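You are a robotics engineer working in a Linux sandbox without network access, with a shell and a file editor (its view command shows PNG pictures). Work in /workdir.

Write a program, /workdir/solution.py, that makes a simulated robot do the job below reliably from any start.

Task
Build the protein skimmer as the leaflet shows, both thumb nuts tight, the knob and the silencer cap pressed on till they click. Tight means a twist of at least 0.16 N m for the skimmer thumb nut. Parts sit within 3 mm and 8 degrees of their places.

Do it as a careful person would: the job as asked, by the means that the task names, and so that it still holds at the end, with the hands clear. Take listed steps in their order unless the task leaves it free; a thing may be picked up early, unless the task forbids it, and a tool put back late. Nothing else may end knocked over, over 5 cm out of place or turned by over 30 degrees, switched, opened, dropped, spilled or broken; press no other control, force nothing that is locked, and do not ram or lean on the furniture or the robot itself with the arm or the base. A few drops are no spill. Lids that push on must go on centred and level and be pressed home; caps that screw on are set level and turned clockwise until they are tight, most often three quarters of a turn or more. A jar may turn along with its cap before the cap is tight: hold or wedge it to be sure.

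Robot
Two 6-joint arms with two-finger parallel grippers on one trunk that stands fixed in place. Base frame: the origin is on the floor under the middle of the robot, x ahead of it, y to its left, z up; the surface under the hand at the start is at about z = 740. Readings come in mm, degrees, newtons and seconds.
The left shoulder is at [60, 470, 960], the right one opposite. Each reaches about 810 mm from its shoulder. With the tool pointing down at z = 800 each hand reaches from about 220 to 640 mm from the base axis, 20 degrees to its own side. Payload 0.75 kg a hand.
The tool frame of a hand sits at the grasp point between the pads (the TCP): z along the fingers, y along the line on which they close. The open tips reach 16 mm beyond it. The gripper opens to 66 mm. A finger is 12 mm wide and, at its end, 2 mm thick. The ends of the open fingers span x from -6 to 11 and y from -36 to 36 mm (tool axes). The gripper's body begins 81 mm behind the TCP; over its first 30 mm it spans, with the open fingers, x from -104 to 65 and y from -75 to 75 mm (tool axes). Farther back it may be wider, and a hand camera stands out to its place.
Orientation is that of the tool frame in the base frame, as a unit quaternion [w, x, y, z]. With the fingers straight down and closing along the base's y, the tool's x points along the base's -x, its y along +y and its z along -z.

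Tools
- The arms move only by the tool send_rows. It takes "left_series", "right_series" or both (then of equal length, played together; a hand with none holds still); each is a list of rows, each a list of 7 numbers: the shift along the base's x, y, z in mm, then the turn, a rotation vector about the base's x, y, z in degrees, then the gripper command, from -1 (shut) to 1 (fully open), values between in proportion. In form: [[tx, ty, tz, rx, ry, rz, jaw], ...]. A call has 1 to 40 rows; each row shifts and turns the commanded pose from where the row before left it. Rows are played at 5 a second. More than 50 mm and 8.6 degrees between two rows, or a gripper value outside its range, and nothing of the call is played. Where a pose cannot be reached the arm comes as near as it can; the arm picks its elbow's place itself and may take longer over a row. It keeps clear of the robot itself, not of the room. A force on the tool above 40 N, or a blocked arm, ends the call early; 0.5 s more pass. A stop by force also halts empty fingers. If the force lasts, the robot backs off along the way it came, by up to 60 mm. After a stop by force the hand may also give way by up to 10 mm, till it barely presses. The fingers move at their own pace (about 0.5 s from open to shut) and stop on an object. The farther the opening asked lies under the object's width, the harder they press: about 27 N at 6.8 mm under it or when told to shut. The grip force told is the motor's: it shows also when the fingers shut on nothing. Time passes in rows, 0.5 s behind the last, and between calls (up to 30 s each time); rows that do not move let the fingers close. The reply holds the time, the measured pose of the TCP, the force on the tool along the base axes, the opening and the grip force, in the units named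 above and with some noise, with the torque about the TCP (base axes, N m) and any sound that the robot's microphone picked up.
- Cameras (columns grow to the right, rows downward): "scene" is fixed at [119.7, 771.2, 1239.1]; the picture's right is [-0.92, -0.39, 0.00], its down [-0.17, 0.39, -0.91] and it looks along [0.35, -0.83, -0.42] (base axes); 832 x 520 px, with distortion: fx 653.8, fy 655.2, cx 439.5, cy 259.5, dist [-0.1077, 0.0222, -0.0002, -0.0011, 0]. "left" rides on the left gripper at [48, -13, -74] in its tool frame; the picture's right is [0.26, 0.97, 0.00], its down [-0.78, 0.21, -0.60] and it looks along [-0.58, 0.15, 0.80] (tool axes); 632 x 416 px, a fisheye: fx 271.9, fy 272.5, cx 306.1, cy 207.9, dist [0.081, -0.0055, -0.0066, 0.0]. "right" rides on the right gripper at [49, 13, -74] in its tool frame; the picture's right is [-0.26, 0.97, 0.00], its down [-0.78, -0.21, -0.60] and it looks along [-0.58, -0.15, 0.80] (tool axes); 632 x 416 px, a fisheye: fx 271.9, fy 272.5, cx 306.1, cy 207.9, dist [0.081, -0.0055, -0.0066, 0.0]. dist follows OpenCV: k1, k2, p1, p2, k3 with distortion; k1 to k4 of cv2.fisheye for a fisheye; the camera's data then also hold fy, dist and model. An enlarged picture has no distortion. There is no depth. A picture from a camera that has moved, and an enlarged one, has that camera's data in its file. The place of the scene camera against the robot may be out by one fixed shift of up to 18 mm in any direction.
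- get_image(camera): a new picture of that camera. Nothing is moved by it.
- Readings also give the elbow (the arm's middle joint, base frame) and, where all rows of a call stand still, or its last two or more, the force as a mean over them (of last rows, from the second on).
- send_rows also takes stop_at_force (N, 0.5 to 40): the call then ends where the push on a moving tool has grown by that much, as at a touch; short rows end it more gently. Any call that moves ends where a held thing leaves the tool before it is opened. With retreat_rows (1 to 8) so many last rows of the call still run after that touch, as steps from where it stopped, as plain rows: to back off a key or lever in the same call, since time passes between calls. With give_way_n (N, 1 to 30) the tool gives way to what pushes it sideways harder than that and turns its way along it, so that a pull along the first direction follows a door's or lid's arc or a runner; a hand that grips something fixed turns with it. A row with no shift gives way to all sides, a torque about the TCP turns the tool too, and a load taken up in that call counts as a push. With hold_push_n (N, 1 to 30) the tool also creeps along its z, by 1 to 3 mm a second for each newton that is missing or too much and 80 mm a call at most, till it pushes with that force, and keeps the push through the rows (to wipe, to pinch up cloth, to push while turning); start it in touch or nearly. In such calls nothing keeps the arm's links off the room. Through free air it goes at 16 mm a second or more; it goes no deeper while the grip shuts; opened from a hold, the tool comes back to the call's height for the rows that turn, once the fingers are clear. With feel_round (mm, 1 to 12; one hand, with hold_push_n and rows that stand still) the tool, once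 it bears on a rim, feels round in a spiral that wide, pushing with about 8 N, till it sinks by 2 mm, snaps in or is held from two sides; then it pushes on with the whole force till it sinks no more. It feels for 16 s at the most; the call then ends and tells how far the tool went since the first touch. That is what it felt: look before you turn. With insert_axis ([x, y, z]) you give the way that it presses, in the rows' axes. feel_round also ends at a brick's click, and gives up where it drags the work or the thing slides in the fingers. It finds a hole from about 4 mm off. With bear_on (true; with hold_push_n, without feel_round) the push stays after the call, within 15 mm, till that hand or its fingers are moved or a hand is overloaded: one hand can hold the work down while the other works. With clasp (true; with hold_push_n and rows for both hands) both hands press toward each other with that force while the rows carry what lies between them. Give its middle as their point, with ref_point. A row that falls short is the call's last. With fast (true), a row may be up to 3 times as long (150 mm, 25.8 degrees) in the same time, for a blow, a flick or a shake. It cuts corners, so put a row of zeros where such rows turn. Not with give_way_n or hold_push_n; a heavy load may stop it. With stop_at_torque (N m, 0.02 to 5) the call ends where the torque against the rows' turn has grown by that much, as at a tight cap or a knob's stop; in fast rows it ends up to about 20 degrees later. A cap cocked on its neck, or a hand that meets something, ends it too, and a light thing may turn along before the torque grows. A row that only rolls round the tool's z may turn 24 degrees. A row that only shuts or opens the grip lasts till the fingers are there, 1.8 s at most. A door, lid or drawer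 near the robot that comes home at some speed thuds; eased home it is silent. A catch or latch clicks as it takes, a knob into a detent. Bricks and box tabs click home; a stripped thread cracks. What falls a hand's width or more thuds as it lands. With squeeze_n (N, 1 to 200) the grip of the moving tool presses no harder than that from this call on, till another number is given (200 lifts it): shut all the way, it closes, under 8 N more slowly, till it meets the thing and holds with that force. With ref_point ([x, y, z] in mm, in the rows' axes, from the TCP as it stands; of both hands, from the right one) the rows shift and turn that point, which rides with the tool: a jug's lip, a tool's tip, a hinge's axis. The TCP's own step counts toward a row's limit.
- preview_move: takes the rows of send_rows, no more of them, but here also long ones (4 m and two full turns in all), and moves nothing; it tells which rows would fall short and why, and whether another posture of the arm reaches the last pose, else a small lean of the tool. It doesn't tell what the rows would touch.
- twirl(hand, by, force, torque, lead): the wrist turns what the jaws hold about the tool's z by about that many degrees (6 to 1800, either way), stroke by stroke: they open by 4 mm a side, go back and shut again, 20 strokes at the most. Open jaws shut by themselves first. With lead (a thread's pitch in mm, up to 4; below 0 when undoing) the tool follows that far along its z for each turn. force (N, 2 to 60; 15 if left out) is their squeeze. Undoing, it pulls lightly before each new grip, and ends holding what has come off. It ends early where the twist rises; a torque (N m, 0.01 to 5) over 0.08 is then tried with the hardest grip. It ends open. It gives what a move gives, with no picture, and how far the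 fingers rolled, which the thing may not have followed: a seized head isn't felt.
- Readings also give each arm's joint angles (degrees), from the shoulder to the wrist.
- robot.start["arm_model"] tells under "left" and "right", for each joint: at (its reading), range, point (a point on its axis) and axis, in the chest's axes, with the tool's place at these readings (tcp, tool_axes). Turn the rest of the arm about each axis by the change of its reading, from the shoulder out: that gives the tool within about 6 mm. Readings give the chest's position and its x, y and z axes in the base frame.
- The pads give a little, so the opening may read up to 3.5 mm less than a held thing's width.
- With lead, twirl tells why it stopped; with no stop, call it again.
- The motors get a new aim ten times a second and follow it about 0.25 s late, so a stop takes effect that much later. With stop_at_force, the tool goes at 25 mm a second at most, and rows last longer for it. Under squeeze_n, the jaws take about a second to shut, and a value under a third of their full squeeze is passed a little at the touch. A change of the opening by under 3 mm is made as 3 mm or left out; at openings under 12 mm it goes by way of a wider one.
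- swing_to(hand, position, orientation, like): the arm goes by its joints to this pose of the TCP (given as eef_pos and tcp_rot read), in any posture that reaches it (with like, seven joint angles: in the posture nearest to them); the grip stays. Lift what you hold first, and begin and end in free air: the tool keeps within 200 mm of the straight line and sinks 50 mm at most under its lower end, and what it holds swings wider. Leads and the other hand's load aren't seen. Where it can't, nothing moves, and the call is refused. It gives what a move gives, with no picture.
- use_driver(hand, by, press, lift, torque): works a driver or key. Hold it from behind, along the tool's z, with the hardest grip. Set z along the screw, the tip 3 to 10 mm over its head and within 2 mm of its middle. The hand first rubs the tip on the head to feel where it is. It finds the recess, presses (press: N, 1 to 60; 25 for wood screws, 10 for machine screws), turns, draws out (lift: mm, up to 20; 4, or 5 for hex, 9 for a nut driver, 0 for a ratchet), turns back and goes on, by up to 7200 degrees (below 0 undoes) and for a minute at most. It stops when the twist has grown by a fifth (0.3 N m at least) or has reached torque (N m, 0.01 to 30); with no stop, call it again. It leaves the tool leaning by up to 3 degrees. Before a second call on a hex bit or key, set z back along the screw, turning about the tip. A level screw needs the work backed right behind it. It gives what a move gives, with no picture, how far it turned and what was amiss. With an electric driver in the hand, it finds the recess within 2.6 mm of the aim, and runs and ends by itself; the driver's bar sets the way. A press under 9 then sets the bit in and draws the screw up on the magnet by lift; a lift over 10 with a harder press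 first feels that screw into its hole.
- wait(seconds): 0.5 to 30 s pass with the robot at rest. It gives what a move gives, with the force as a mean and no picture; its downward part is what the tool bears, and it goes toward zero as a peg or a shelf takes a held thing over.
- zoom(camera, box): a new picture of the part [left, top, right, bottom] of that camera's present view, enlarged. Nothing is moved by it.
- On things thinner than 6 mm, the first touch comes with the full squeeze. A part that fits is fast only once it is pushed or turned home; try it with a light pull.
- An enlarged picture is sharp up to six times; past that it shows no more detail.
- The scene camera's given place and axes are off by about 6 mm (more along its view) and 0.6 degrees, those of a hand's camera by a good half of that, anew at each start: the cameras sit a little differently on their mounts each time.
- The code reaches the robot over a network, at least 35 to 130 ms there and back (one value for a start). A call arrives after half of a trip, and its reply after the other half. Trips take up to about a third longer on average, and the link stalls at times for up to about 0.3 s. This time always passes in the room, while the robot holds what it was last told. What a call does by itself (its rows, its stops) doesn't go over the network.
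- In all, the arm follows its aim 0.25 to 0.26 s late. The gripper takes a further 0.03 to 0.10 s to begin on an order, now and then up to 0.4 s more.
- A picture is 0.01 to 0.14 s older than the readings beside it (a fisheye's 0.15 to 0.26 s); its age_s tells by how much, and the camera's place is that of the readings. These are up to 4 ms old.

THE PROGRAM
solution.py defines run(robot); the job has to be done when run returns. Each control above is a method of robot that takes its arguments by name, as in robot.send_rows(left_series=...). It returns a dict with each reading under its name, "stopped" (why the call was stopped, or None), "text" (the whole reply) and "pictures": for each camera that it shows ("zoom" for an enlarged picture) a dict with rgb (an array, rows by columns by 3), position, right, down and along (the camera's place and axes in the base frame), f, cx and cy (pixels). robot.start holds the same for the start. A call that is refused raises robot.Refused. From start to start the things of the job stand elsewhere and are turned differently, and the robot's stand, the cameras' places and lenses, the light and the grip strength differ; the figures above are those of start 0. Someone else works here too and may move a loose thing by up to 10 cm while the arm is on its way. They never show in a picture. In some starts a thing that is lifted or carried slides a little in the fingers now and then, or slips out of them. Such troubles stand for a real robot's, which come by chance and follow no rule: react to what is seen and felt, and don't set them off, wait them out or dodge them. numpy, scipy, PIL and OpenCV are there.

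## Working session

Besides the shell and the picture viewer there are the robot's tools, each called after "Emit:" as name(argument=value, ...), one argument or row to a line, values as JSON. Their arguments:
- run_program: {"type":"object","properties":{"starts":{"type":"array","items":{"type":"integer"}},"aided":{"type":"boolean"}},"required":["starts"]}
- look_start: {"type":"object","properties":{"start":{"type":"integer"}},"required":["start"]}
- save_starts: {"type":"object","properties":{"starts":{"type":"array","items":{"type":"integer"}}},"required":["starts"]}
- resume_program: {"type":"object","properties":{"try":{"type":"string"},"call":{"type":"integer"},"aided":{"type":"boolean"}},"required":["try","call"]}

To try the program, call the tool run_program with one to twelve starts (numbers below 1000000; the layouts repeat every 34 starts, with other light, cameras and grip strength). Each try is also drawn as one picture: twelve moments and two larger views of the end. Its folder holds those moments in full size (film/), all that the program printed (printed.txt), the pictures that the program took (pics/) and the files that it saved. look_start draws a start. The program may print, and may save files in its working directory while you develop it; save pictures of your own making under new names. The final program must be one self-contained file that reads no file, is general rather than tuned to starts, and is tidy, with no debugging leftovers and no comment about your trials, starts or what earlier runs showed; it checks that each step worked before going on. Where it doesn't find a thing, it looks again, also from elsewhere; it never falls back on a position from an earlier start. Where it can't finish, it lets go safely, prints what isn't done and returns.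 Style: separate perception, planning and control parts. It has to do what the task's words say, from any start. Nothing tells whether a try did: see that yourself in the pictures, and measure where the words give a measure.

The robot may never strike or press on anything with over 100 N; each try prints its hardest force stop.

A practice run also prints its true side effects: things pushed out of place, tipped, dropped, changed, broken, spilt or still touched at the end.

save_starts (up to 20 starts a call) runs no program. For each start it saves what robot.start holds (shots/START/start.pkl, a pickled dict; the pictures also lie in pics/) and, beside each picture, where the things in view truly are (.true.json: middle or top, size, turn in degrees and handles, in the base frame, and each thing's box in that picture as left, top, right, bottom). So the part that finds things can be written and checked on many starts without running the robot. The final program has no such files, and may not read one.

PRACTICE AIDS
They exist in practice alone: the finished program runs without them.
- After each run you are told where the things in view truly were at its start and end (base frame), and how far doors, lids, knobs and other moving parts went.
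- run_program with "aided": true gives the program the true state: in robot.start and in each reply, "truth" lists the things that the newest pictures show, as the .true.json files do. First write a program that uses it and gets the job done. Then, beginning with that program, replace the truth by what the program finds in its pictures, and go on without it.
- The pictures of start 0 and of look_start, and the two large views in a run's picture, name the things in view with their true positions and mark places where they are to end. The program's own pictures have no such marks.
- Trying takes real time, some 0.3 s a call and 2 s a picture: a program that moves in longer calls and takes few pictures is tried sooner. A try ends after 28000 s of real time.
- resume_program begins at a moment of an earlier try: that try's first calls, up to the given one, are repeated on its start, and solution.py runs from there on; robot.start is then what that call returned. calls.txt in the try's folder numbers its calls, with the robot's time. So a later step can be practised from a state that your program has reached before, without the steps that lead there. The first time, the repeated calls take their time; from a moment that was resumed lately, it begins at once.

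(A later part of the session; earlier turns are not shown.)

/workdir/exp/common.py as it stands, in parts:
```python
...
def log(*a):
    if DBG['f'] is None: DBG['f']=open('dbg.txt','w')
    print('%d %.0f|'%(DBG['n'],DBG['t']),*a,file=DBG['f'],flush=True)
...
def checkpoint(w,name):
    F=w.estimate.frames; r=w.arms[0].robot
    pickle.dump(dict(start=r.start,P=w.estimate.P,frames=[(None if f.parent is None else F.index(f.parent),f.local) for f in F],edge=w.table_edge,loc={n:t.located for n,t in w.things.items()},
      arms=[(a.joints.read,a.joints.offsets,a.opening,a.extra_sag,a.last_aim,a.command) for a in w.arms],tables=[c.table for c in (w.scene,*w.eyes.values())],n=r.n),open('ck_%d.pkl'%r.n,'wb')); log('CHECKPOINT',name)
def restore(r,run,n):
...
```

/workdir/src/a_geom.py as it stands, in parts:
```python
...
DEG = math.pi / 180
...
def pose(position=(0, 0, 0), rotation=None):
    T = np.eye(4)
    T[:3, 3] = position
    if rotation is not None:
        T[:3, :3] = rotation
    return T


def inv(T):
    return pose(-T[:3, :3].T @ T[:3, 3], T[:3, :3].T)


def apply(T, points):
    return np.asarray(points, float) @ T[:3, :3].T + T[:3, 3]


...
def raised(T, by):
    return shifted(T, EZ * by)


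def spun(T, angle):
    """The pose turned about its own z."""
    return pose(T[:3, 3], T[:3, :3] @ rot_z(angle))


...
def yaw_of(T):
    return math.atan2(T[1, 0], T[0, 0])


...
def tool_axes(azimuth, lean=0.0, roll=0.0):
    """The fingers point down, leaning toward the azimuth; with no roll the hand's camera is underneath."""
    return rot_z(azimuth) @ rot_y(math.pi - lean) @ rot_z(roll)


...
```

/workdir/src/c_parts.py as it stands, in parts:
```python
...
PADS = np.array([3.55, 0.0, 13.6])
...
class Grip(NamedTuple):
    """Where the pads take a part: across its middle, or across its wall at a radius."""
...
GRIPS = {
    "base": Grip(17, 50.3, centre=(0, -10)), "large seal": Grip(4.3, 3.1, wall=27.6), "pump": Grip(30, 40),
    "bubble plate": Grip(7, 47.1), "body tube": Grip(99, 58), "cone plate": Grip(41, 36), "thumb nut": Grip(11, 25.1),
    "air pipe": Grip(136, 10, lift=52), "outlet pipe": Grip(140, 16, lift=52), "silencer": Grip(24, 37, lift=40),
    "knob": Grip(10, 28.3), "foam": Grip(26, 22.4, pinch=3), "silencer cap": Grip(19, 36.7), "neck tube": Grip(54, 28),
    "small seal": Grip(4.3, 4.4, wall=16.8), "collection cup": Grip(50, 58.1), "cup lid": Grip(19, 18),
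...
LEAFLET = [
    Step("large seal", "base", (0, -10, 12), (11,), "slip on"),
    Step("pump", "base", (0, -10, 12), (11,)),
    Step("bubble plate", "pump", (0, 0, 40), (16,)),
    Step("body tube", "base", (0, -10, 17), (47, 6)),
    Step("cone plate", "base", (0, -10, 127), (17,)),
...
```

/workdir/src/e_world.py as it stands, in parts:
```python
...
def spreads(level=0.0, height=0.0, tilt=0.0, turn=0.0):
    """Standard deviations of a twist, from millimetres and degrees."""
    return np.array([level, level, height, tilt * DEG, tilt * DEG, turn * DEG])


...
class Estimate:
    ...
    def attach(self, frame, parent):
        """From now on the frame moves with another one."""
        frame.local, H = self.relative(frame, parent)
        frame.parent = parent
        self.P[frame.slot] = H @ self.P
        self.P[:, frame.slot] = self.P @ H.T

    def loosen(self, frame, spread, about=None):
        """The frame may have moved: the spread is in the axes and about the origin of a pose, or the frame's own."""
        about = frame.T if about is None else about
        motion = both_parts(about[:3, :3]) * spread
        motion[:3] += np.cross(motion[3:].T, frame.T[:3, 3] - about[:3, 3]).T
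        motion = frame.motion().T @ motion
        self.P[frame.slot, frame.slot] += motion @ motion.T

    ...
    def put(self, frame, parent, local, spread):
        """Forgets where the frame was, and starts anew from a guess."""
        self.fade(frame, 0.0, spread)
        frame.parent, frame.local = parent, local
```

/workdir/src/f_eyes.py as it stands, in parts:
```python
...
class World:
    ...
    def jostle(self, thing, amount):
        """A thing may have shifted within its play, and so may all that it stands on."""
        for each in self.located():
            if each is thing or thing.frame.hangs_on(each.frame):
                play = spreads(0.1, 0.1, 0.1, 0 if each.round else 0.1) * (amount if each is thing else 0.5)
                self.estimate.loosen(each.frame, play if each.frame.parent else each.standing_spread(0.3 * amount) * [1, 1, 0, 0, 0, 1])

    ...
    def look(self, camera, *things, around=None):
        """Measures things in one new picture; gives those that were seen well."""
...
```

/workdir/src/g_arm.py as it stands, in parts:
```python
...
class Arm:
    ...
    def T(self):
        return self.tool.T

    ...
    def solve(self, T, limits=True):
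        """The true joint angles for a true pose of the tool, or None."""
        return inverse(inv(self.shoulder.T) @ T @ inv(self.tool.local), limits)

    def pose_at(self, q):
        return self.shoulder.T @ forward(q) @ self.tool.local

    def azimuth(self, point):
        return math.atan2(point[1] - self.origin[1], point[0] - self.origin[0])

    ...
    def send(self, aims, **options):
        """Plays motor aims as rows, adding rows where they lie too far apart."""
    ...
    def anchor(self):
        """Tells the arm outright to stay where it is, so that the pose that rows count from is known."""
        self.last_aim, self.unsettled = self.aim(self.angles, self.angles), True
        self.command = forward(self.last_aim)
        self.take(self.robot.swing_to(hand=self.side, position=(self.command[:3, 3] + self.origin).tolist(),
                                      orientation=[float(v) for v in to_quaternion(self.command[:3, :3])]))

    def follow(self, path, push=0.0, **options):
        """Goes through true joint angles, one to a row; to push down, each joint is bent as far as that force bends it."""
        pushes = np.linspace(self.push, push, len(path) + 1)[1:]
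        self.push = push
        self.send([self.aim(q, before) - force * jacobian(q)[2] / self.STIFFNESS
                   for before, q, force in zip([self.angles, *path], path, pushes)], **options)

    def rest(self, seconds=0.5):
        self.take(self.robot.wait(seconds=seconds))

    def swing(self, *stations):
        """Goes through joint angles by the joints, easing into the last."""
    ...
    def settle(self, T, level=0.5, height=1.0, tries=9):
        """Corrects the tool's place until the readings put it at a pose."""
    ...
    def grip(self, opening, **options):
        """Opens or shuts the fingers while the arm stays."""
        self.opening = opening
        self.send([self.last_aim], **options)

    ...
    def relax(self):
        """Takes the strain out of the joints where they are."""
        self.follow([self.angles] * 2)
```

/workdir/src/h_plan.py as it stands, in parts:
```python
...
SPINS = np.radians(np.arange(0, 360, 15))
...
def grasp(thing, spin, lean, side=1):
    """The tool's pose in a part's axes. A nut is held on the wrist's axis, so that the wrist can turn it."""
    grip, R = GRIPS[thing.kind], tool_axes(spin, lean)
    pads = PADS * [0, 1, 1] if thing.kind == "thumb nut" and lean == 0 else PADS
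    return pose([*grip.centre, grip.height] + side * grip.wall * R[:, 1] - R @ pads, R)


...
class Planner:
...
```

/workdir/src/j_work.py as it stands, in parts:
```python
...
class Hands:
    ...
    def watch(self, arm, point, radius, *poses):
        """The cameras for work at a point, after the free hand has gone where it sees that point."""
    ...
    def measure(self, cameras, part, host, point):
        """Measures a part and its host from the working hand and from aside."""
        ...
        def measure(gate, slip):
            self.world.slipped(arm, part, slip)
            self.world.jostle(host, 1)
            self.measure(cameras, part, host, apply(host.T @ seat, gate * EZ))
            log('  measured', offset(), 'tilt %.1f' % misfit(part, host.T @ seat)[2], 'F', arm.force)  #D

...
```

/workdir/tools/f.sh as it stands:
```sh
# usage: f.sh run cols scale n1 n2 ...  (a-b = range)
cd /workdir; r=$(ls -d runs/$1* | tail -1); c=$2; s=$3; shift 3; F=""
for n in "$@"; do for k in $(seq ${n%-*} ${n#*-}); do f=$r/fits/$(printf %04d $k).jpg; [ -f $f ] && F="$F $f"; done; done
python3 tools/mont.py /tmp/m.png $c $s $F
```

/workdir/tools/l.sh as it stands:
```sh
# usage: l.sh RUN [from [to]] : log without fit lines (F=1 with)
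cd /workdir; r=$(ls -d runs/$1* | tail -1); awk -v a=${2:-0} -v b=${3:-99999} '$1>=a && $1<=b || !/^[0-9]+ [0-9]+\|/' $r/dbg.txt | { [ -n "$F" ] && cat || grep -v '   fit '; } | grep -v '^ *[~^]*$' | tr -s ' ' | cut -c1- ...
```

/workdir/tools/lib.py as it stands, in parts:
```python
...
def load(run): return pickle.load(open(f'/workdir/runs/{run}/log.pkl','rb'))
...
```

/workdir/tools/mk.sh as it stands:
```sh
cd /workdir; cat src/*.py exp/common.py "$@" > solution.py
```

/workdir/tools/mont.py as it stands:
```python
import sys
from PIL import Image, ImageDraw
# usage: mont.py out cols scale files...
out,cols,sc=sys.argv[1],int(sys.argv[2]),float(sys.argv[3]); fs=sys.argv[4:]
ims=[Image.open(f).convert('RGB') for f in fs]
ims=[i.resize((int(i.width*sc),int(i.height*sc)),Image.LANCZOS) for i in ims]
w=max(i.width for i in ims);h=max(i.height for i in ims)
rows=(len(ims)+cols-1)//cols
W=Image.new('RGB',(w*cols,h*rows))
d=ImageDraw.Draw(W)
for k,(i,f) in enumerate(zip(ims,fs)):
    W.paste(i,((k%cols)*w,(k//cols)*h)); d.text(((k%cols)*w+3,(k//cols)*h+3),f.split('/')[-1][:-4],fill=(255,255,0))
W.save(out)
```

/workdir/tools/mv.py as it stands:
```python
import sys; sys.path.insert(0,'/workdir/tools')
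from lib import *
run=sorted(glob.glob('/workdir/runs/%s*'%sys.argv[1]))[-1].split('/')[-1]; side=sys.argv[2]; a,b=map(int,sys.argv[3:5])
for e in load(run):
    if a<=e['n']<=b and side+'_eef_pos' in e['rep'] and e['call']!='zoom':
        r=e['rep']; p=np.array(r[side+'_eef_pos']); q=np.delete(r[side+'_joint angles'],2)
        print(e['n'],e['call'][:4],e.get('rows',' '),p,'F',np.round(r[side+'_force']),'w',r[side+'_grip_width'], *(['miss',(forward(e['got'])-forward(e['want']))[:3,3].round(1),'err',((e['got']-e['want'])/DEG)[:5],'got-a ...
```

```bash
cd /workdir && W=500 sh tools/l.sh 019 | grep -v '^\(time\|left_\|right_\|chest\|truth\)' | head -150
```

```text
334 0| CHECKPOINT 5 first nut
334 0| pick second nut right lean 0 cost 0.1
344 381| at [-0.43 0.51 0.42 0.04 0.19 -0.1 ]
345 382| width 23.6
354 391| measured [-1.09 -1.29 25.33] tilt 0.5 F [ 4.7 7.6 -0.9]
357 395| aligned [0. 0.] [-0.7 -0.33 11.95]
358 397| landed [-1.85 -0.26 9.36] [4.7 5.7 7.8]
359 398| pushed 1 [-1.79 -0.55 9.36] [0.5 0.4 4.3]
360 399| pushed 6 [-1.71 -0.74 9.26] [ 2.2 4.2 11. ]
363 402| aligned [0.92 0.13] [ 0.37 -0.98 11.79]
364 403| landed [0.41 1.04 6.43] [-1.4 -1.9 4. ]
368 404| measured [-0.14 0.26 6.49] tilt 0.5 F [-1.1 -0.7 4.3]
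368 404| CHECKPOINT screwsec
369 406| pressed [314.96 -67.51 881.3 ] [-3.9 -7.1 4.7]
370 470| TEXT twirl fingers rolled: 141.0 / strokes: 4
370 470| time: 469.5
fingers rolled: 141.0
strokes: 4 [316.71 -64.88 892.14]
371 543| TEXT twirl fingers rolled: 35.0 / strokes: 3
371 543| time: 543.1
fingers rolled: 35.0
strokes: 3 [319.36 -62.97 890.89]
372 604| TEXT twirl fingers rolled: 2.0 / strokes: 2
372 604| time: 604.2
fingers rolled: 2.0
strokes: 2 [326.63 -64.42 892.01]
380 610| DONE second nut [ 0.58 -0.4 6.36] tilt 0.4
380 610| CHECKPOINT 6 second nut
380 610| pick first nut left lean 0 cost 0.1
390 624| at [ 0.33 0.54 -0.61 -0.07 -0.18 -0.12]
391 625| width 23.6
401 640| measured [-1.05 1.4 21.94] tilt 0.6 F [ 5. -8.8 -1.3]
405 644| aligned [0. 0.] [-0.33 0.98 9.74]
406 645| landed [-0.84 0.94 6.66] [-2. 5.1 3.8]
410 646| measured [0.03 0.03 6.46] tilt 0.1 F [-2.4 4. 4.7]
410 646| CHECKPOINT screwfir
411 648| pressed [315.88 65.25 881.58] [-4.6 5.8 7.8]
412 720| TEXT twirl fingers rolled: 154.0 / strokes: 4
412 720| time: 719.7
fingers rolled: 154.0
strokes: 4 [316.24 59.88 899.73]
413 786| TEXT twirl fingers rolled: 3.0 / strokes: 3
413 786| time: 786.4
fingers rolled: 3.0
strokes: 3 [316.88 56.34 893.4 ]
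414 853| TEXT twirl stopped: the force on the tool changed by as much as was asked; the commanded pose is now the measured one / fingers rolled: 2.0 / strokes: 2
414 853| time: 853.2
stopped: the force on the tool changed by as much as was asked; the commanded pose is now the measured one
fingers rolled: 2.0
strokes: 2 [320.27 54.8 928.2 ]
422 858| DONE first nut [-0.32 -0.43 6.16] tilt 0.3
422 858| CHECKPOINT 7 air pipe
422 858| pick air pipe right lean 0 cost 0.1
428 872| at [-0.46 -0.1 -0.56 -0.2 0.05 0.02]
429 872| width 8.5
439 892| measured [ 1.77 1.18 138.01] tilt 0.4 F [ 4.6 10.1 2.2]
440 895| aligned [0. 0.] [ -1.02 0.72 125.97]
441 896| landed [ -0.53 -0.08 120.61] [0.6 2.4 4. ]
445 897| measured [ -0.28 0.76 120.69] tilt 0.2 F [0.5 1.5 3.1]
446 900| sink 0 [ 0.11 -0.31 82.67] [1.2 2.1 3.8]
447 901| sink 0 [-0.03 -0.3 72.6 ] [0.9 1.7 4.1]
448 902| sink 0 [-0.26 -0.36 63.15] [0.5 1.5 2.6]
449 904| sink 0 [-0.74 0. 53.39] [-1. -1.1 2. ]
450 905| sink 0 [-0.42 -0.88 43.27] [1.3 2.2 3. ]
451 906| sink 0 [-0.39 -0.84 33.63] [0.8 1.5 4.5]
452 908| sink 0 [-0.2 -0.57 24.37] [0.8 2.2 3.6]
453 909| sink 0 [-0.04 -0.11 15.4 ] [1.1 0.9 3.3]
454 911| sink 0 [0.09 0.15 6.81] [1.5 2.2 3.6]
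455 912| sink 0 [-0.03 -0.29 1.4 ] [0.1 1.7 3.2]
459 913| measured [ 0.35 0.32 29.12] tilt 0.1 F [0.7 0.9 3.3]
460 915| aligned [0. 0.] [ 0.32 0.54 18.25]
461 916| landed [-0.3 0.13 12.77] [0.4 2.9 3. ]
462 918| pushed 1 [ 0.02 0.62 11.16] [-4. -7.3 1.4]
466 919| measured [ 0.32 1.07 10.75] tilt 0.1 F [-3.2 -6.5 1.3]
467 921| sink 0 [ 1.13 2.64 10.19] [ 2.9 4.2 14.4]
468 923| sink 5 [0.42 1.58 5.68] [ 1.8 3.4 13.4]
469 924| sink 10 [-0.2 1.3 2.89] [-2.1 -4.6 10.8]
470 925| sink 15 [-0.34 1.16 -0.08] [-2.1 -3.1 14.1]
471 926| pressed 15 [-0.42 1.12 -0.06] [ 1.6 4.2 18.1]
476 928| measured [-1.15 -0.11 1.08] tilt 0.4 F [2.4 5. 0.3]
482 933| DONE air pipe [-1.5 1.11 1.03] tilt 0.7
482 933| CHECKPOINT 8 outlet pipe
482 933| pick outlet pipe right lean 20 cost 0.5
490 944| at [ 0.44 -0.15 -0.44 0. -0.21 0.11]
491 945| width 14.4
500 955| measured [ -1.84 0.24 138.28] tilt 0.3 F [ 5.5 12.8 2.7]
503 959| aligned [0. 0.] [ -0. -0.89 124.16]
504 960| landed [ -0.43 -0.25 119.57] [ 4.1 11. 3. ]
508 961| measured [ -0.52 0.88 119.36] tilt 0.2 F [ 3.8 10.9 3.5]
509 964| sink 0 [-0.64 -0.25 83.96] [ 5. 14.6 3. ]
510 965| sink 0 [-0.36 0.15 74.29] [-0.2 1.7 3.4]
511 966| sink 0 [-0.48 0.17 65.45] [0.9 2.6 3.2]
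512 968| sink 0 [-0.47 0.34 56.47] [0. 1.6 4.2]
513 969| sink 0 [-0.61 -0.35 46.59] [0.1 3.2 3. ]
514 971| sink 0 [-0.68 -0.35 37.27] [0.7 2. 3.4]
515 972| sink 0 [ 0.19 0.13 28.6 ] [1. 0.8 3.2]
516 973| sink 0 [-0.17 -0.39 20.33] [0.6 1. 3.3]
517 975| sink 0 [-0.13 -0.04 11.5 ] [0.2 1.4 3.9]
518 976| sink 0 [-0.41 -0.86 2.65] [0.7 1.3 2.8]
522 977| measured [ 0.75 -0.67 30.45] tilt 0.6 F [ 0.1 -1.3 2. ]
524 980| aligned [0. 0.] [ 0.06 -0.52 18.36]
525 982| landed [ 0.32 0.64 12.83] [1.2 1.1 3.7]
526 983| pushed 1 [ 0.13 -1.84 9.67] [ -4.5 -10. 0.2]
530 984| measured [ 0.51 -1.93 9.81] tilt 0.9 F [-4.6 -8.9 -1.8]
531 987| aligned [-0.41 -0.82] [ 0.58 -0.17 18.4 ]
532 988| landed [ 0.32 0.18 12.49] [-0.2 1.7 3.7]
533 989| pushed 1 [-0.09 -1.14 10.06] [-1.1 2.5 5.1]
537 990| measured [ 0.73 -1.93 9.76] tilt 1.0 F [0.1 2.4 4.7]
540 995| aligned [-0.85 -1.05] [ 0.87 -0.38 16.2 ]
541 996| landed [ 1.94 -1.84 10.81] [-3. -2.5 1. ]
545 997| measured [-0.31 0.4 11.65] tilt 0.7 F [-1.3 -1.1 1.6]
546 999| sink 0 [-0.7 0.34 8.16] [-3.4 -8.6 7. ]
547 1001| sink 5 [-0.4 0.66 6.46] [-1.9 -6.6 9.5]
548 1002| sink 10 [-0.63 0.36 1.39] [-1.2 -0.1 10.8]
549 1003| sink 10 [-0.5 -0.67 -0.11] [ 2.5 7.6 13.9]
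550 1004| pressed 10 [-0.71 -1.19 -0.2 ] [ 1.5 2.9 11.5]
555 1006| measured [ 0.57 -2.56 0.2 ] tilt 0.9 F [ 1.7 1.7 -1.8]
561 1011| DONE outlet pipe [ 0.69 -2.59 0.23] tilt 0.9
561 1011| CHECKPOINT end
```

```bash
cd /workdir
cat > exp/e11.py <<'E'
def main(r):
    w=restore(r,'019_start3',368); P=Planner(w); H=Hands(w,P); arm=w.arms[1]; nut=w.things['second nut']; base=w.things['base']; other=w.arms[0]
    seat=pose(LEAFLET[5].seat)
    cams=H.watch(arm,nut.T[:3,3],nut.radius,*[spun(arm.T,a) for a in SPINS[::3]])
    w.estimate.attach(nut.frame,base.frame)
    def meas():
        w.estimate.loosen(nut.frame,spreads(.3,1.5,.5,0)); w.jostle(base,3); H.measure(cams,nut,base,nut.T[:3,3]); log('NUT',apply(inv(base.T@seat),nut.T[:3,3]),'base',base.T[:2,3],'%.1f'%(yaw_of(base.T)/DEG))
    def roll(by,step):
        a=arm.last_aim; n=int(abs(by)/step+.999); arm.send([a+np.eye(6)[5]*by*DEG*(k+1)/n for k in range(n)])
    tight=0
    for stroke in range(10):
        arm.grip(35); meas()
        q=arm.solve(nut.T@grasp(nut,0,0),limits=False); q[5]=-160*DEG; arm.swing(q); arm.settle(arm.pose_at(q),.7,.8)
        arm.grip(0); out=[]
        for k in range(16):
            roll(20,7); lag=(arm.last_aim[5]-arm.joints.read[5])/DEG; out.append('%.1f/%.2f'%(lag,arm.torque[2]))
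            if lag>1.1:
                arm.rest(); lag=(arm.last_aim[5]-arm.joints.read[5])/DEG; out.append('(%.1f/%.2f)'%(lag,arm.torque[2]))
                tight+=lag>.9
                if tight>=2: break
        log(' '.join(out),arm.force,arm.width)
        if tight>=2: break
    checkpoint(w,'tight'); arm.grip(35); meas()
E
sh tools/mk.sh exp/e11.py
```

```text
(no output)
```

Emit:
resume_program(
  try="019_start3",
  call=368,
  aided=true,
)

```text
start 3: the program crashed; ended at 643 s after 179 calls; force stops 0; side effects: none; picture: runs/020_start3/film.png
truly, at the start (base frame, mm): skimmer base middle [405.0, 3.0, 812.0], turned -170.0 degrees; large seal middle [278.0, 281.0, 759.0], turned -80.0 degrees; skimmer pump middle [330.0, -129.0, 768.0], turned -18.0 degrees; bubble plate middle [416.0, 174.0, 746.0], turned 84.0 degrees; body tube middle [558.0, 72.0, 795.0], turned 22.0 degrees; cone plate middle [585.0, 306.0, 765.0], turned 169.0 degrees; outlet pipe middle [556.0, -178.0, 823.0], turned -96.0 degrees; air pipe middle [550.0, -228.0, 820.0], turned -96.0 degrees; air silencer middle [461.0, -208.0, 758.0], turned 146.0 degrees; silencer foam middle [487.0, -105.0, 756.0], turned 20.0 degrees; neck tube middle [632.0, -297.0, 772.0], turned -82.0 degrees; small seal middle [292.0, 203.0, 759.0], turned -80.0 degrees; collection cup middle [392.0, -288.0, 770.0], turned -70.0 degrees; cup lid middle [301.0, -297.0, 753.0], turned -97.0 degrees; skimmer thumb nut middle [474.0, 114.0, 748.0], turned 1.0 degrees; skimmer thumb nut middle [408.0, -137.0, 748.0], turned -145.0 degrees
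truly, at the end (base frame, mm): skimmer base middle [303.0, -10.0, 812.0], turned 87.0 degrees; large seal middle [314.0, -11.0, 754.0], turned -44.0 degrees; skimmer pump middle [314.0, -11.0, 780.0], turned -4.0 degrees; bubble plate middle [314.0, -11.0, 798.0], turned 56.0 degrees; body tube middle [314.0, -10.0, 812.0], turned -3.0 degrees; cone plate middle [300.0, -11.0, 892.0], turned 87.0 degrees; outlet pipe middle [556.0, -178.0, 823.0], turned -96.0 degrees; air pipe middle [550.0, -228.0, 820.0], turned -96.0 degrees; air silencer middle [461.0, -208.0, 758.0], turned 146.0 degrees; silencer foam middle [487.0, -105.0, 756.0], turned 20.0 degrees; neck tube middle [632.0, -297.0, 772.0], turned -82.0 degrees; small seal middle [292.0, 203.0, 759.0], turned -80.0 degrees; collection cup middle [392.0, -288.0, 770.0], turned -70.0 degrees; cup lid middle [301.0, -297.0, 753.0], turned -97.0 degrees; skimmer thumb nut middle [474.0, 114.0, 748.0], turned 1.0 degrees; skimmer thumb nut middle [310.0, -77.0, 884.0], turned 168.0 degrees
```

```bash
cd /workdir && W=420 sh tools/l.sh 020 | head -60
```

```text
374 408| NUT [-0.13 0.22 6.65] base [305.02 -0.68] 90.4
394 436| 0.5/0.11 0.5/0.13 0.4/0.17 0.5/0.15 0.3/0.14 0.4/0.14 0.5/0.15 0.5/0.15 0.7/0.14 0.7/0.14 0.9/0.18 0.8/0.18 0.6/0.13 0.6/0.15 0.6/0.10 0.6/0.15 [0.6 1. 3.6] 22.9
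399 438| NUT [0.56 0.34 6.17] base [304.75 -0.53] 90.4
421 472| 0.3/0.10 0.4/0.13 0.4/0.12 0.5/0.13 0.8/0.14 0.6/0.12 0.8/0.16 0.8/0.19 0.8/0.15 0.6/0.15 0.4/0.11 0.5/0.11 0.5/0.09 0.2/0.11 0.4/0.10 0.2/0.15 [-0.2 -0.9 -1.2] 22.9
426 474| NUT [0.87 0.39 5.41] base [304.28 -0.95] 90.2
445 506| 0.6/0.11 0.3/0.13 0.5/0.17 0.5/0.15 0.6/0.15 0.8/0.18 0.5/0.11 0.4/0.12 0.4/0.10 0.5/0.16 0.5/0.14 0.4/0.14 0.9/0.16 0.5/0.10 0.6/0.11 0.7/0.10 [-2.3 -2.4 -0.2] 22.9
450 508| NUT [1.04 0.33 4.66] base [303.86 -0.06] 89.9
473 542| 0.4/0.11 0.4/0.09 0.3/0.10 0.1/0.10 0.2/0.15 0.1/0.08 0.4/0.16 0.1/0.13 0.3/0.13 0.1/0.14 0.3/0.11 0.6/0.16 0.3/0.10 0.4/0.15 0.6/0.09 0.6/0.10 [-1.5 -2.8 0.9] 23.1
478 544| NUT [1. 0.37 3.75] base [303.73 0.34] 89.8
499 577| 0.3/0.11 0.1/0.15 0.1/0.13 0.4/0.11 0.1/0.13 0.2/0.13 -0.0/0.07 0.1/0.09 0.4/0.16 0.6/0.14 0.1/0.12 0.2/0.14 -0.0/0.14 -0.1/0.12 -0.2/0.10 -0.1/0.11 [ 0.3 -1. 1.9] 23.2
504 579| NUT [0.99 0.3 2.87] base [303.49 0.76] 89.7
524 611| 0.2/0.17 0.3/0.16 0.4/0.12 0.0/0.05 0.3/0.15 0.2/0.18 0.2/0.15 0.2/0.15 -0.0/0.14 0.2/0.15 -0.1/0.11 -0.2/0.11 -0.0/0.14 0.0/0.16 -0.0/0.13 -0.2/0.12 [1.4 2.1 0.3] 23.7
529 613| NUT [1.03 0.28 2.04] base [302.22 -0.38] 88.8
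547 643| TEXT send_rows stopped in row 3 (right hand): the held thing left the tool; the commanded pose is now the measured one
547 643| Traceback (most recent call last):
 File "solution.py", line 1835, in run
 try: main(rec)
 File "solution.py", line 1897, in main
 roll(20,7); lag=(arm.last_aim[5]-arm.joints.read[5])/DEG; out.append('%.1f/%.2f'%(lag,arm.torque[2]))
 File "solution.py", line 1890, in roll
 a=arm.last_aim; n=int(abs(by)/step+.999); arm.send([a+np.eye(6)[5]*by*DEG*(k+1)/n for k in range(n)])
 File "solution.py", line 1128, in send
 raise Trouble(f"the {self.side} arm stopped: {self.stopped}")
<run_path>.Trouble: the right arm stopped: stopped in row 3 (right hand): the held thing left the tool; the commanded pose is now the measured one
```

```bash
cd /workdir && python3 tools/mv.py 020 right 375 394 | tr -s ' ' | cut -c1-150| awk 'NR<5||NR%3==0';  python3 tools/mv.py 020 right 524 547 | tr -s ' '| cut -c1-150; sh tools/f.sh 020 3 .8 527-529; ls runs/020_start3/pics | tail -3
```

```text
375 send 25 [313.4 -58.7 910.4] F [3. 6. 1.] w 35.4 miss [0.4 2.3 3.3] err [ 0.09 -0.13 -0.43 0.03 0.05] got-aim [1.1 0. 0.11]
376 send 1 [313.3 -60.5 908.6] F [1. 3. 4.] w 35.4 miss [0.3 0.5 1.5] err [ 0.06 -0.13 -0.08 -0.15 -0.01] got-aim [ 0.35 -0.16 0.2 ]
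377 send 1 [312.6 -61. 906.6] F [-3. -2. 2.] w 35.4 miss [-0.4 -0.1 -0.6] err [-0. 0.08 -0.02 0.11 0.09] got-aim [ 0.52 -0.11 0.1 ]
378 send [312.6 -61.2 906.5] F [-2. -4. 2.] w 22.9 q [ 57.5 27.7 80.1 2.1 71.5 -158.5]
380 send [312.7 -61.2 906.3] F [2. 4. 5.] w 22.9 q [ 57.4 27.9 79.9 2.3 71.7 -119.1]
383 send [312.8 -61.2 906.1] F [4. 5. 6.] w 22.9 q [ 57.4 27.9 80. 2.3 71.6 -58.9]
386 send [312.5 -61.1 905.8] F [1. 1. 2.] w 22.9 q [57.4 28. 79.7 2.3 71.9 0.9]
389 send [312.5 -61. 905.5] F [2. 4. 3.] w 22.9 q [57.3 28. 79.8 2.5 71.8 60.5]
392 send [312.7 -61.1 905.1] F [-1. -1. 1.] w 22.9 q [ 57.3 28. 79.8 2.4 71.7 120.8]
524 send [308.3 -61.2 903.4] F [1. 2. 0.] w 23.7 q [ 58.3 26.7 82.5 1.2 68.9 161.6]
525 send [308.5 -60.4 903.4] F [ 4. 7. -2.] w 34.6 q [ 58.3 26.7 82.5 1.2 68.6 161.7]
526 wait [308.6 -60.5 903.5] F [ 4. 7. -2.] w 34.6 q [ 58.3 26.6 82.5 1.2 68.6 161.7]
530 send [306.6 -61.4 903.2] F [-2. -4. -2.] w 34.6 q [ 58.4 26.6 82.7 1.2 68.8 -135.4]
531 send 45 [307. -59.5 903.3] F [-2. -1. -1.] w 34.6 miss [-0.1 0.6 0.6] err [-0.01 -0.08 0.01 0.15 -0.12] got-aim [ 1.12 0.51 -0.12]
532 send [308.2 -60.3 903.1] F [2. 2. 0.] w 23.8 q [ 58.3 26.6 82.7 1.2 68.4 -158.1]
533 send [308.4 -60.5 903.1] F [3. 3. 0.] w 23.8 q [ 58.3 26.6 82.7 1.1 68.4 -138.7]
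534 send [308.4 -60.7 903. ] F [2. 1. 0.] w 23.8 q [ 58.3 26.6 82.7 1. 68.4 -118.7]
535 send [308.2 -61.1 903. ] F [2. 2. 1.] w 23.8 q [ 58.4 26.6 82.7 1. 68.5 -98.8]
536 send [308.1 -61.3 902.9] F [ 1. -0. -0.] w 23.8 q [ 58.4 26.6 82.7 1. 68.5 -78.9]
537 send [307.9 -61.5 902.8] F [ 0. -4. 0.] w 23.8 q [ 58.4 26.6 82.8 1. 68.6 -58.6]
538 send [307.6 -61.7 902.9] F [-0. -3. -1.] w 23.8 q [ 58.4 26.6 82.8 1. 68.7 -38.6]
539 send [307.3 -61.7 902.8] F [-0. -2. 0.] w 23.8 q [ 58.4 26.6 82.8 1. 68.7 -18.6]
540 send [307.1 -61.6 902.8] F [-1. -3. 0.] w 23.8 q [58.4 26.6 82.8 1. 68.7 1.2]
541 send [306.6 -61.2 902.6] F [-3. -6. 0.] w 23.8 q [58.5 26.6 82.8 1. 68.7 21.4]
542 send [306.4 -61. 902.5] F [-1. -3. 0.] w 23.8 q [58.5 26.6 82.7 1. 68.7 41.3]
543 send [306.4 -60.7 902.5] F [0. 1. 0.] w 23.8 q [58.5 26.6 82.7 1.1 68.6 61.1]
544 send [306.7 -60.4 902.6] F [ 1. -0. -0.] w 23.8 q [58.5 26.6 82.7 1.1 68.6 80.8]
545 send [304.9 -59. 902.7] F [-0. 0. 0.] w 22.9 q [ 58.7 26.6 82.7 1.3 68.4 100.9]
546 send [304.4 -58.4 902.9] F [0. 0. 0.] w 22.2 q [ 58.8 26.6 82.7 1.5 68.3 121.4]
547 send [303.8 -56.6 903.7] F [-1. 1. 1.] w 0.0 q [ 58.9 26.6 82.5 1.4 68.4 141.5]
582_zoom.png
583_zoom.json
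583_zoom.png
```

View /tmp/m.png

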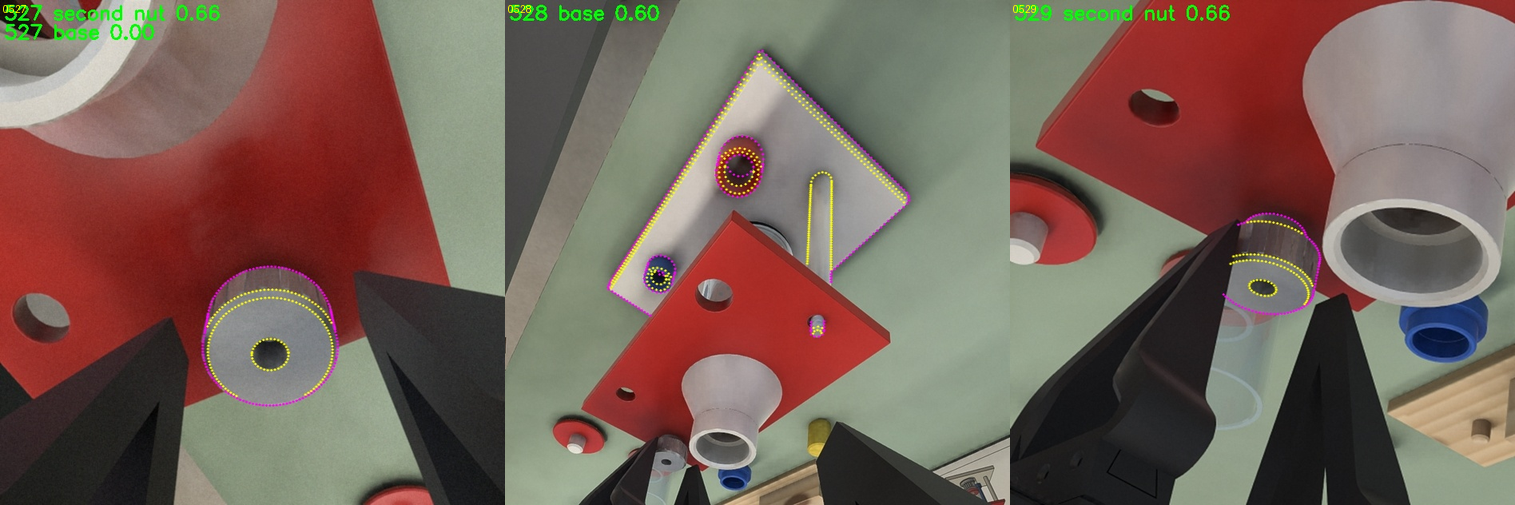

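```bash
cd /workdir
python3 - <<'E'
p='src/h_plan.py'; s=open(p).read()
s=s.replace('''    """The tool's pose in a part's axes. A nut is held on the wrist's axis, so that the wrist can turn it."""
    grip, R = GRIPS[thing.kind], tool_axes(spin, lean)
    pads = PADS * [0, 1, 1] if thing.kind == "thumb nut" and lean == 0 else PADS
    return pose([*grip.centre, grip.height] + side * grip.wall * R[:, 1] - R @ pads, R)''','''    """The tool's pose in a part's axes."""
    grip, R = GRIPS[thing.kind], tool_axes(spin, lean)
    return pose([*grip.centre, grip.height] + side * grip.wall * R[:, 1] - R @ PADS, R)''')
open(p,'w').write(s)
p='src/c_parts.py'; s=open(p).read()
s=s.replace('"thumb nut": Grip(11, 25.1)','"thumb nut": Grip(10, 25.1)')
open(p,'w').write(s)
E
cat > exp/e11.py <<'E'
def main(r):
    w=restore(r,'019_start3',368); r.n=529; P=Planner(w); H=Hands(w,P); arm=w.arms[1]; nut=w.things['second nut']; base=w.things['base']; other=w.arms[0]
    seat=pose(LEAFLET[5].seat); arm.opening=35; arm.anchor()
    cams=[w.eyes[arm],w.eyes[other]]; w.estimate.put(nut.frame,base.frame,raised(seat,2),spreads(.1,1,.3,0)); w.jostle(base,10)
    def meas():
        w.estimate.loosen(nut.frame,spreads(0,1,0,0)); w.jostle(base,3); H.measure(cams,nut,base,nut.T[:3,3]); log('NUT',apply(inv(base.T@seat),nut.T[:3,3]),'base',base.T[:2,3],'%.1f'%(yaw_of(base.T)/DEG))
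    for stroke in range(4):
        arm.grip(35); meas()
        spin=arm.azimuth(nut.T[:3,3])-yaw_of(nut.T)
        path=[arm.solve(nut.T@grasp(nut,spin-a*DEG,0),limits=False) for a in range(-156,157,8)]
        arm.swing(path[0]); arm.settle(arm.pose_at(path[0]),.7,.8)
        arm.grip(0); out=[]
        for k in range(1,40,3):
            try: arm.follow(path[k:k+3],push=4,**(dict(stop_at_torque=.2) if k>1 else {}))
            except Trouble: out.append('STOP')
            lag=(arm.last_aim[5]-arm.joints.read[5])/DEG; out.append('%.1f/%.2f'%(lag,arm.torque[2]))
            if arm.torque[2]>.22:
                arm.rest(); out.append('(%.2f)'%(arm.torque[2])); w.jostle(base,40); w.look(cams[1],base); out.append('yaw %.1f'%(yaw_of(base.T)/DEG))
                if len([o for o in out if o[0]=='y'])>3: break
        log(' '.join(out),arm.force,arm.width); arm.relax()
        if k<37: break
    checkpoint(w,'tight'); arm.grip(35); meas()
E
sh tools/mk.sh exp/e11.py
```

```text
(no output)
```

Emit:
resume_program(
  try="020_start3",
  call=529,
  aided=true,
)

```text
start 3: the program crashed; ended at 668 s after 41 calls; force stops 0; side effects: none; picture: runs/021_start3/film.png
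truly, at the start (base frame, mm): skimmer base middle [405.0, 3.0, 812.0], turned -170.0 degrees; large seal middle [278.0, 281.0, 759.0], turned -80.0 degrees; skimmer pump middle [330.0, -129.0, 768.0], turned -18.0 degrees; bubble plate middle [416.0, 174.0, 746.0], turned 84.0 degrees; body tube middle [558.0, 72.0, 795.0], turned 22.0 degrees; cone plate middle [585.0, 306.0, 765.0], turned 169.0 degrees; outlet pipe middle [556.0, -178.0, 823.0], turned -96.0 degrees; air pipe middle [550.0, -228.0, 820.0], turned -96.0 degrees; air silencer middle [461.0, -208.0, 758.0], turned 146.0 degrees; silencer foam middle [487.0, -105.0, 756.0], turned 20.0 degrees; neck tube middle [632.0, -297.0, 772.0], turned -82.0 degrees; small seal middle [292.0, 203.0, 759.0], turned -80.0 degrees; collection cup middle [392.0, -288.0, 770.0], turned -70.0 degrees; cup lid middle [301.0, -297.0, 753.0], turned -97.0 degrees; skimmer thumb nut middle [474.0, 114.0, 748.0], turned 1.0 degrees; skimmer thumb nut middle [408.0, -137.0, 748.0], turned -145.0 degrees
truly, at the end (base frame, mm): skimmer base middle [303.0, 0.0, 812.0], turned 88.0 degrees; large seal middle [313.0, -1.0, 754.0], turned -42.0 degrees; skimmer pump middle [313.0, 0.0, 780.0], turned -2.0 degrees; bubble plate middle [313.0, 0.0, 798.0], turned 58.0 degrees; body tube middle [313.0, 0.0, 812.0], turned -2.0 degrees; cone plate middle [300.0, -1.0, 892.0], turned 89.0 degrees; outlet pipe middle [556.0, -178.0, 823.0], turned -96.0 degrees; air pipe middle [550.0, -228.0, 820.0], turned -96.0 degrees; air silencer middle [461.0, -208.0, 758.0], turned 146.0 degrees; silencer foam middle [487.0, -105.0, 756.0], turned 20.0 degrees; neck tube middle [632.0, -297.0, 772.0], turned -82.0 degrees; small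 seal middle [292.0, 203.0, 759.0], turned -80.0 degrees; collection cup middle [392.0, -288.0, 770.0], turned -70.0 degrees; cup lid middle [301.0, -297.0, 753.0], turned -97.0 degrees; skimmer thumb nut middle [474.0, 114.0, 748.0], turned 1.0 degrees; skimmer thumb nut middle [311.0, -67.0, 884.0], turned 161.0 degrees
```

```bash
cd /workdir && W=420 sh tools/l.sh 021 | head -60
```

```text
535 616| NUT [0.06 0. 1.29] base [302.27 -0.03] 88.8
560 652| TEXT send_rows stopped in row 3 (right hand): the torque grew by the amount asked; the commanded pose is now the measured one
561 653| TEXT send_rows stopped in row 3 (right hand): the torque grew by the amount asked; the commanded pose is now the measured one
561 653| 0.2/0.11 0.4/0.15 0.3/0.12 0.5/0.13 0.5/0.11 0.5/0.16 0.6/0.14 0.4/0.10 0.6/0.12 0.7/0.34 (0.22) yaw 88.5 0.9/0.42 (0.23) yaw 88.4 STOP 0.0/-0.15 STOP 0.0/-0.20 [ 0.2 0.2 -0.1] 23.6
567 656| NUT [0.06 0.01 0.59] base [301.78 -0.71] 88.2
570 668| Traceback (most recent call last):
 File "solution.py", line 1834, in run
 try: main(rec)
 File "solution.py", line 1891, in main
 arm.swing(path[0]); arm.settle(arm.pose_at(path[0]),.7,.8)
 File "solution.py", line 1185, in settle
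 raise Trouble(f"the {self.side} hand met something")
<run_path>.Trouble: the right hand met something
```

```bash
cd /workdir; python3 tools/mv.py 021 right 551 570 | tr -s ' ' | cut -c1-170; python3 - <<'E'
import sys; sys.path.insert(0,'/workdir/tools')
from lib import *
for e in load('021_start3'):
    if 549<=e['n']<=563 and e['call']!='zoom': print(e['n'],e['call'],e['rep']['time'],e['rep']['right_joint angles'][6],e['rep']['right_ft_torque'],e['rep']['right_gripper_force'])
E
```

```text
551 send 3 [311. -61.7 900. ] F [ 6. 11. 0.] w 24.0 miss [-0.4 -0.4 -0.9] err [ 0.02 -0.12 0.39 -0.02 -0.39] got-aim [ 1.42 0.35 -0.38]
552 send 3 [310.5 -62.9 900.1] F [ 7. 11. 1.] w 24.0 miss [-0.4 -0.2 -0.8] err [ 0.02 0. 0.16 0. -0.14] got-aim [ 1.54 0.12 -0.13]
553 wait [310.4 -62.9 900.1] F [ 8. 12. 0.] w 23.8 q [57.9 26.9 82.8 1.4 68.4 85.7]
554 wait [310.3 -63. 900.1] F [ 7. 10. 0.] w 23.8 q [57.9 26.9 82.8 1.4 68.4 85.8]
556 send 3 [308.6 -63.3 899.7] F [ 8. 11. 0.] w 23.1 miss [-1.2 0.4 -1.2] err [ 0.22 -0.13 0.46 -0.19 -0.59] got-aim [ 1.4 0.42 -0.58]
557 wait [308.5 -63.4 899.7] F [ 8. 10. 0.] w 23.1 q [ 58.1 26.5 83.5 1.2 67.9 109.6]
558 wait [308.4 -63.4 899.7] F [ 8. 11. 0.] w 23.1 q [ 58.1 26.5 83.5 1.2 67.9 109.7]
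560 send [307.9 -63.2 899.9] F [1. 3. 1.] w 23.2 q [ 58.1 26.5 83.5 1.5 67.9 118.7]
561 send [308. -63.5 900. ] F [ 0. 0. -0.] w 23.6 q [ 58.1 26.5 83.5 1.4 68. 121.6]
562 send 2 [308. -63.5 900.2] F [ 1. -0. -7.] w 23.4 miss [-0. -0. 0.2] err [-0. -0.04 0.01 0.01 -0. ] got-aim [ 1.12 0.74 -0.1 ]
563 send [308.4 -62.9 902.4] F [-0. 0. -5.] w 35.4 q [ 58.1 26.2 83.4 1.4 68. 121.2]
564 wait [308.5 -62.7 902.8] F [-1. 1. -5.] w 35.4 q [ 58.1 26.2 83.4 1.4 68. 121.2]
568 send 39 [307.7 -58.8 909.3] F [ 5. 7. -0.] w 35.4 miss [4.2 4.5 9.2] err [ 0.42 0.55 -2.77 -1.48 2.24] got-aim [ 1.72 -2.17 2.2 ]
569 send 1 [306.7 -59.1 911.4] F [ 6. 11. -0.] w 35.4 miss [ 3.2 4.2 11.3] err [ 0.43 0.17 -2.56 -1.28 2.25] got-aim [ 2.11 -2.42 2.32]
570 send 2 [310.4 -58.5 920.7] F [-1. -2. -2.] w 35.4 miss [3.7 0.6 9.3] err [ 0.2 -0.02 -1.81 -1.38 1.92] got-aim [ 1.16 -1.18 1.87]
549 send_rows 640.1 13.8 [-0.11, 0.07, 0.14] 23.6
550 send_rows 641.3 37.8 [0.07, -0.17, 0.1] 24.2
551 send_rows 642.5 61.5 [0.18, -0.16, 0.12] 23.7
552 send_rows 643.8 85.4 [-0.1, -0.01, 0.34] 24.3
553 wait 644.8 85.7 [-0.18, 0.11, 0.22] 24.4
554 wait 645.9 85.8 [-0.19, 0.09, 0.15] 23.5
556 send_rows 648.0 109.3 [-0.1, 0.18, 0.42] 23.9
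557 wait 649.1 109.6 [-0.09, 0.1, 0.23] 24.3
558 wait 650.2 109.7 [-0.13, 0.11, 0.2] 23.9
560 send_rows 652.1 118.7 [-0.09, 0.04, -0.15] 24.3
561 send_rows 653.1 121.6 [-0.12, 0.01, -0.2] 23.9
562 send_rows 654.1 121.3 [-0.06, -0.05, -0.15] 24.2
563 send_rows 655.3 121.2 [-0.09, -0.01, -0.09] 0.1
```

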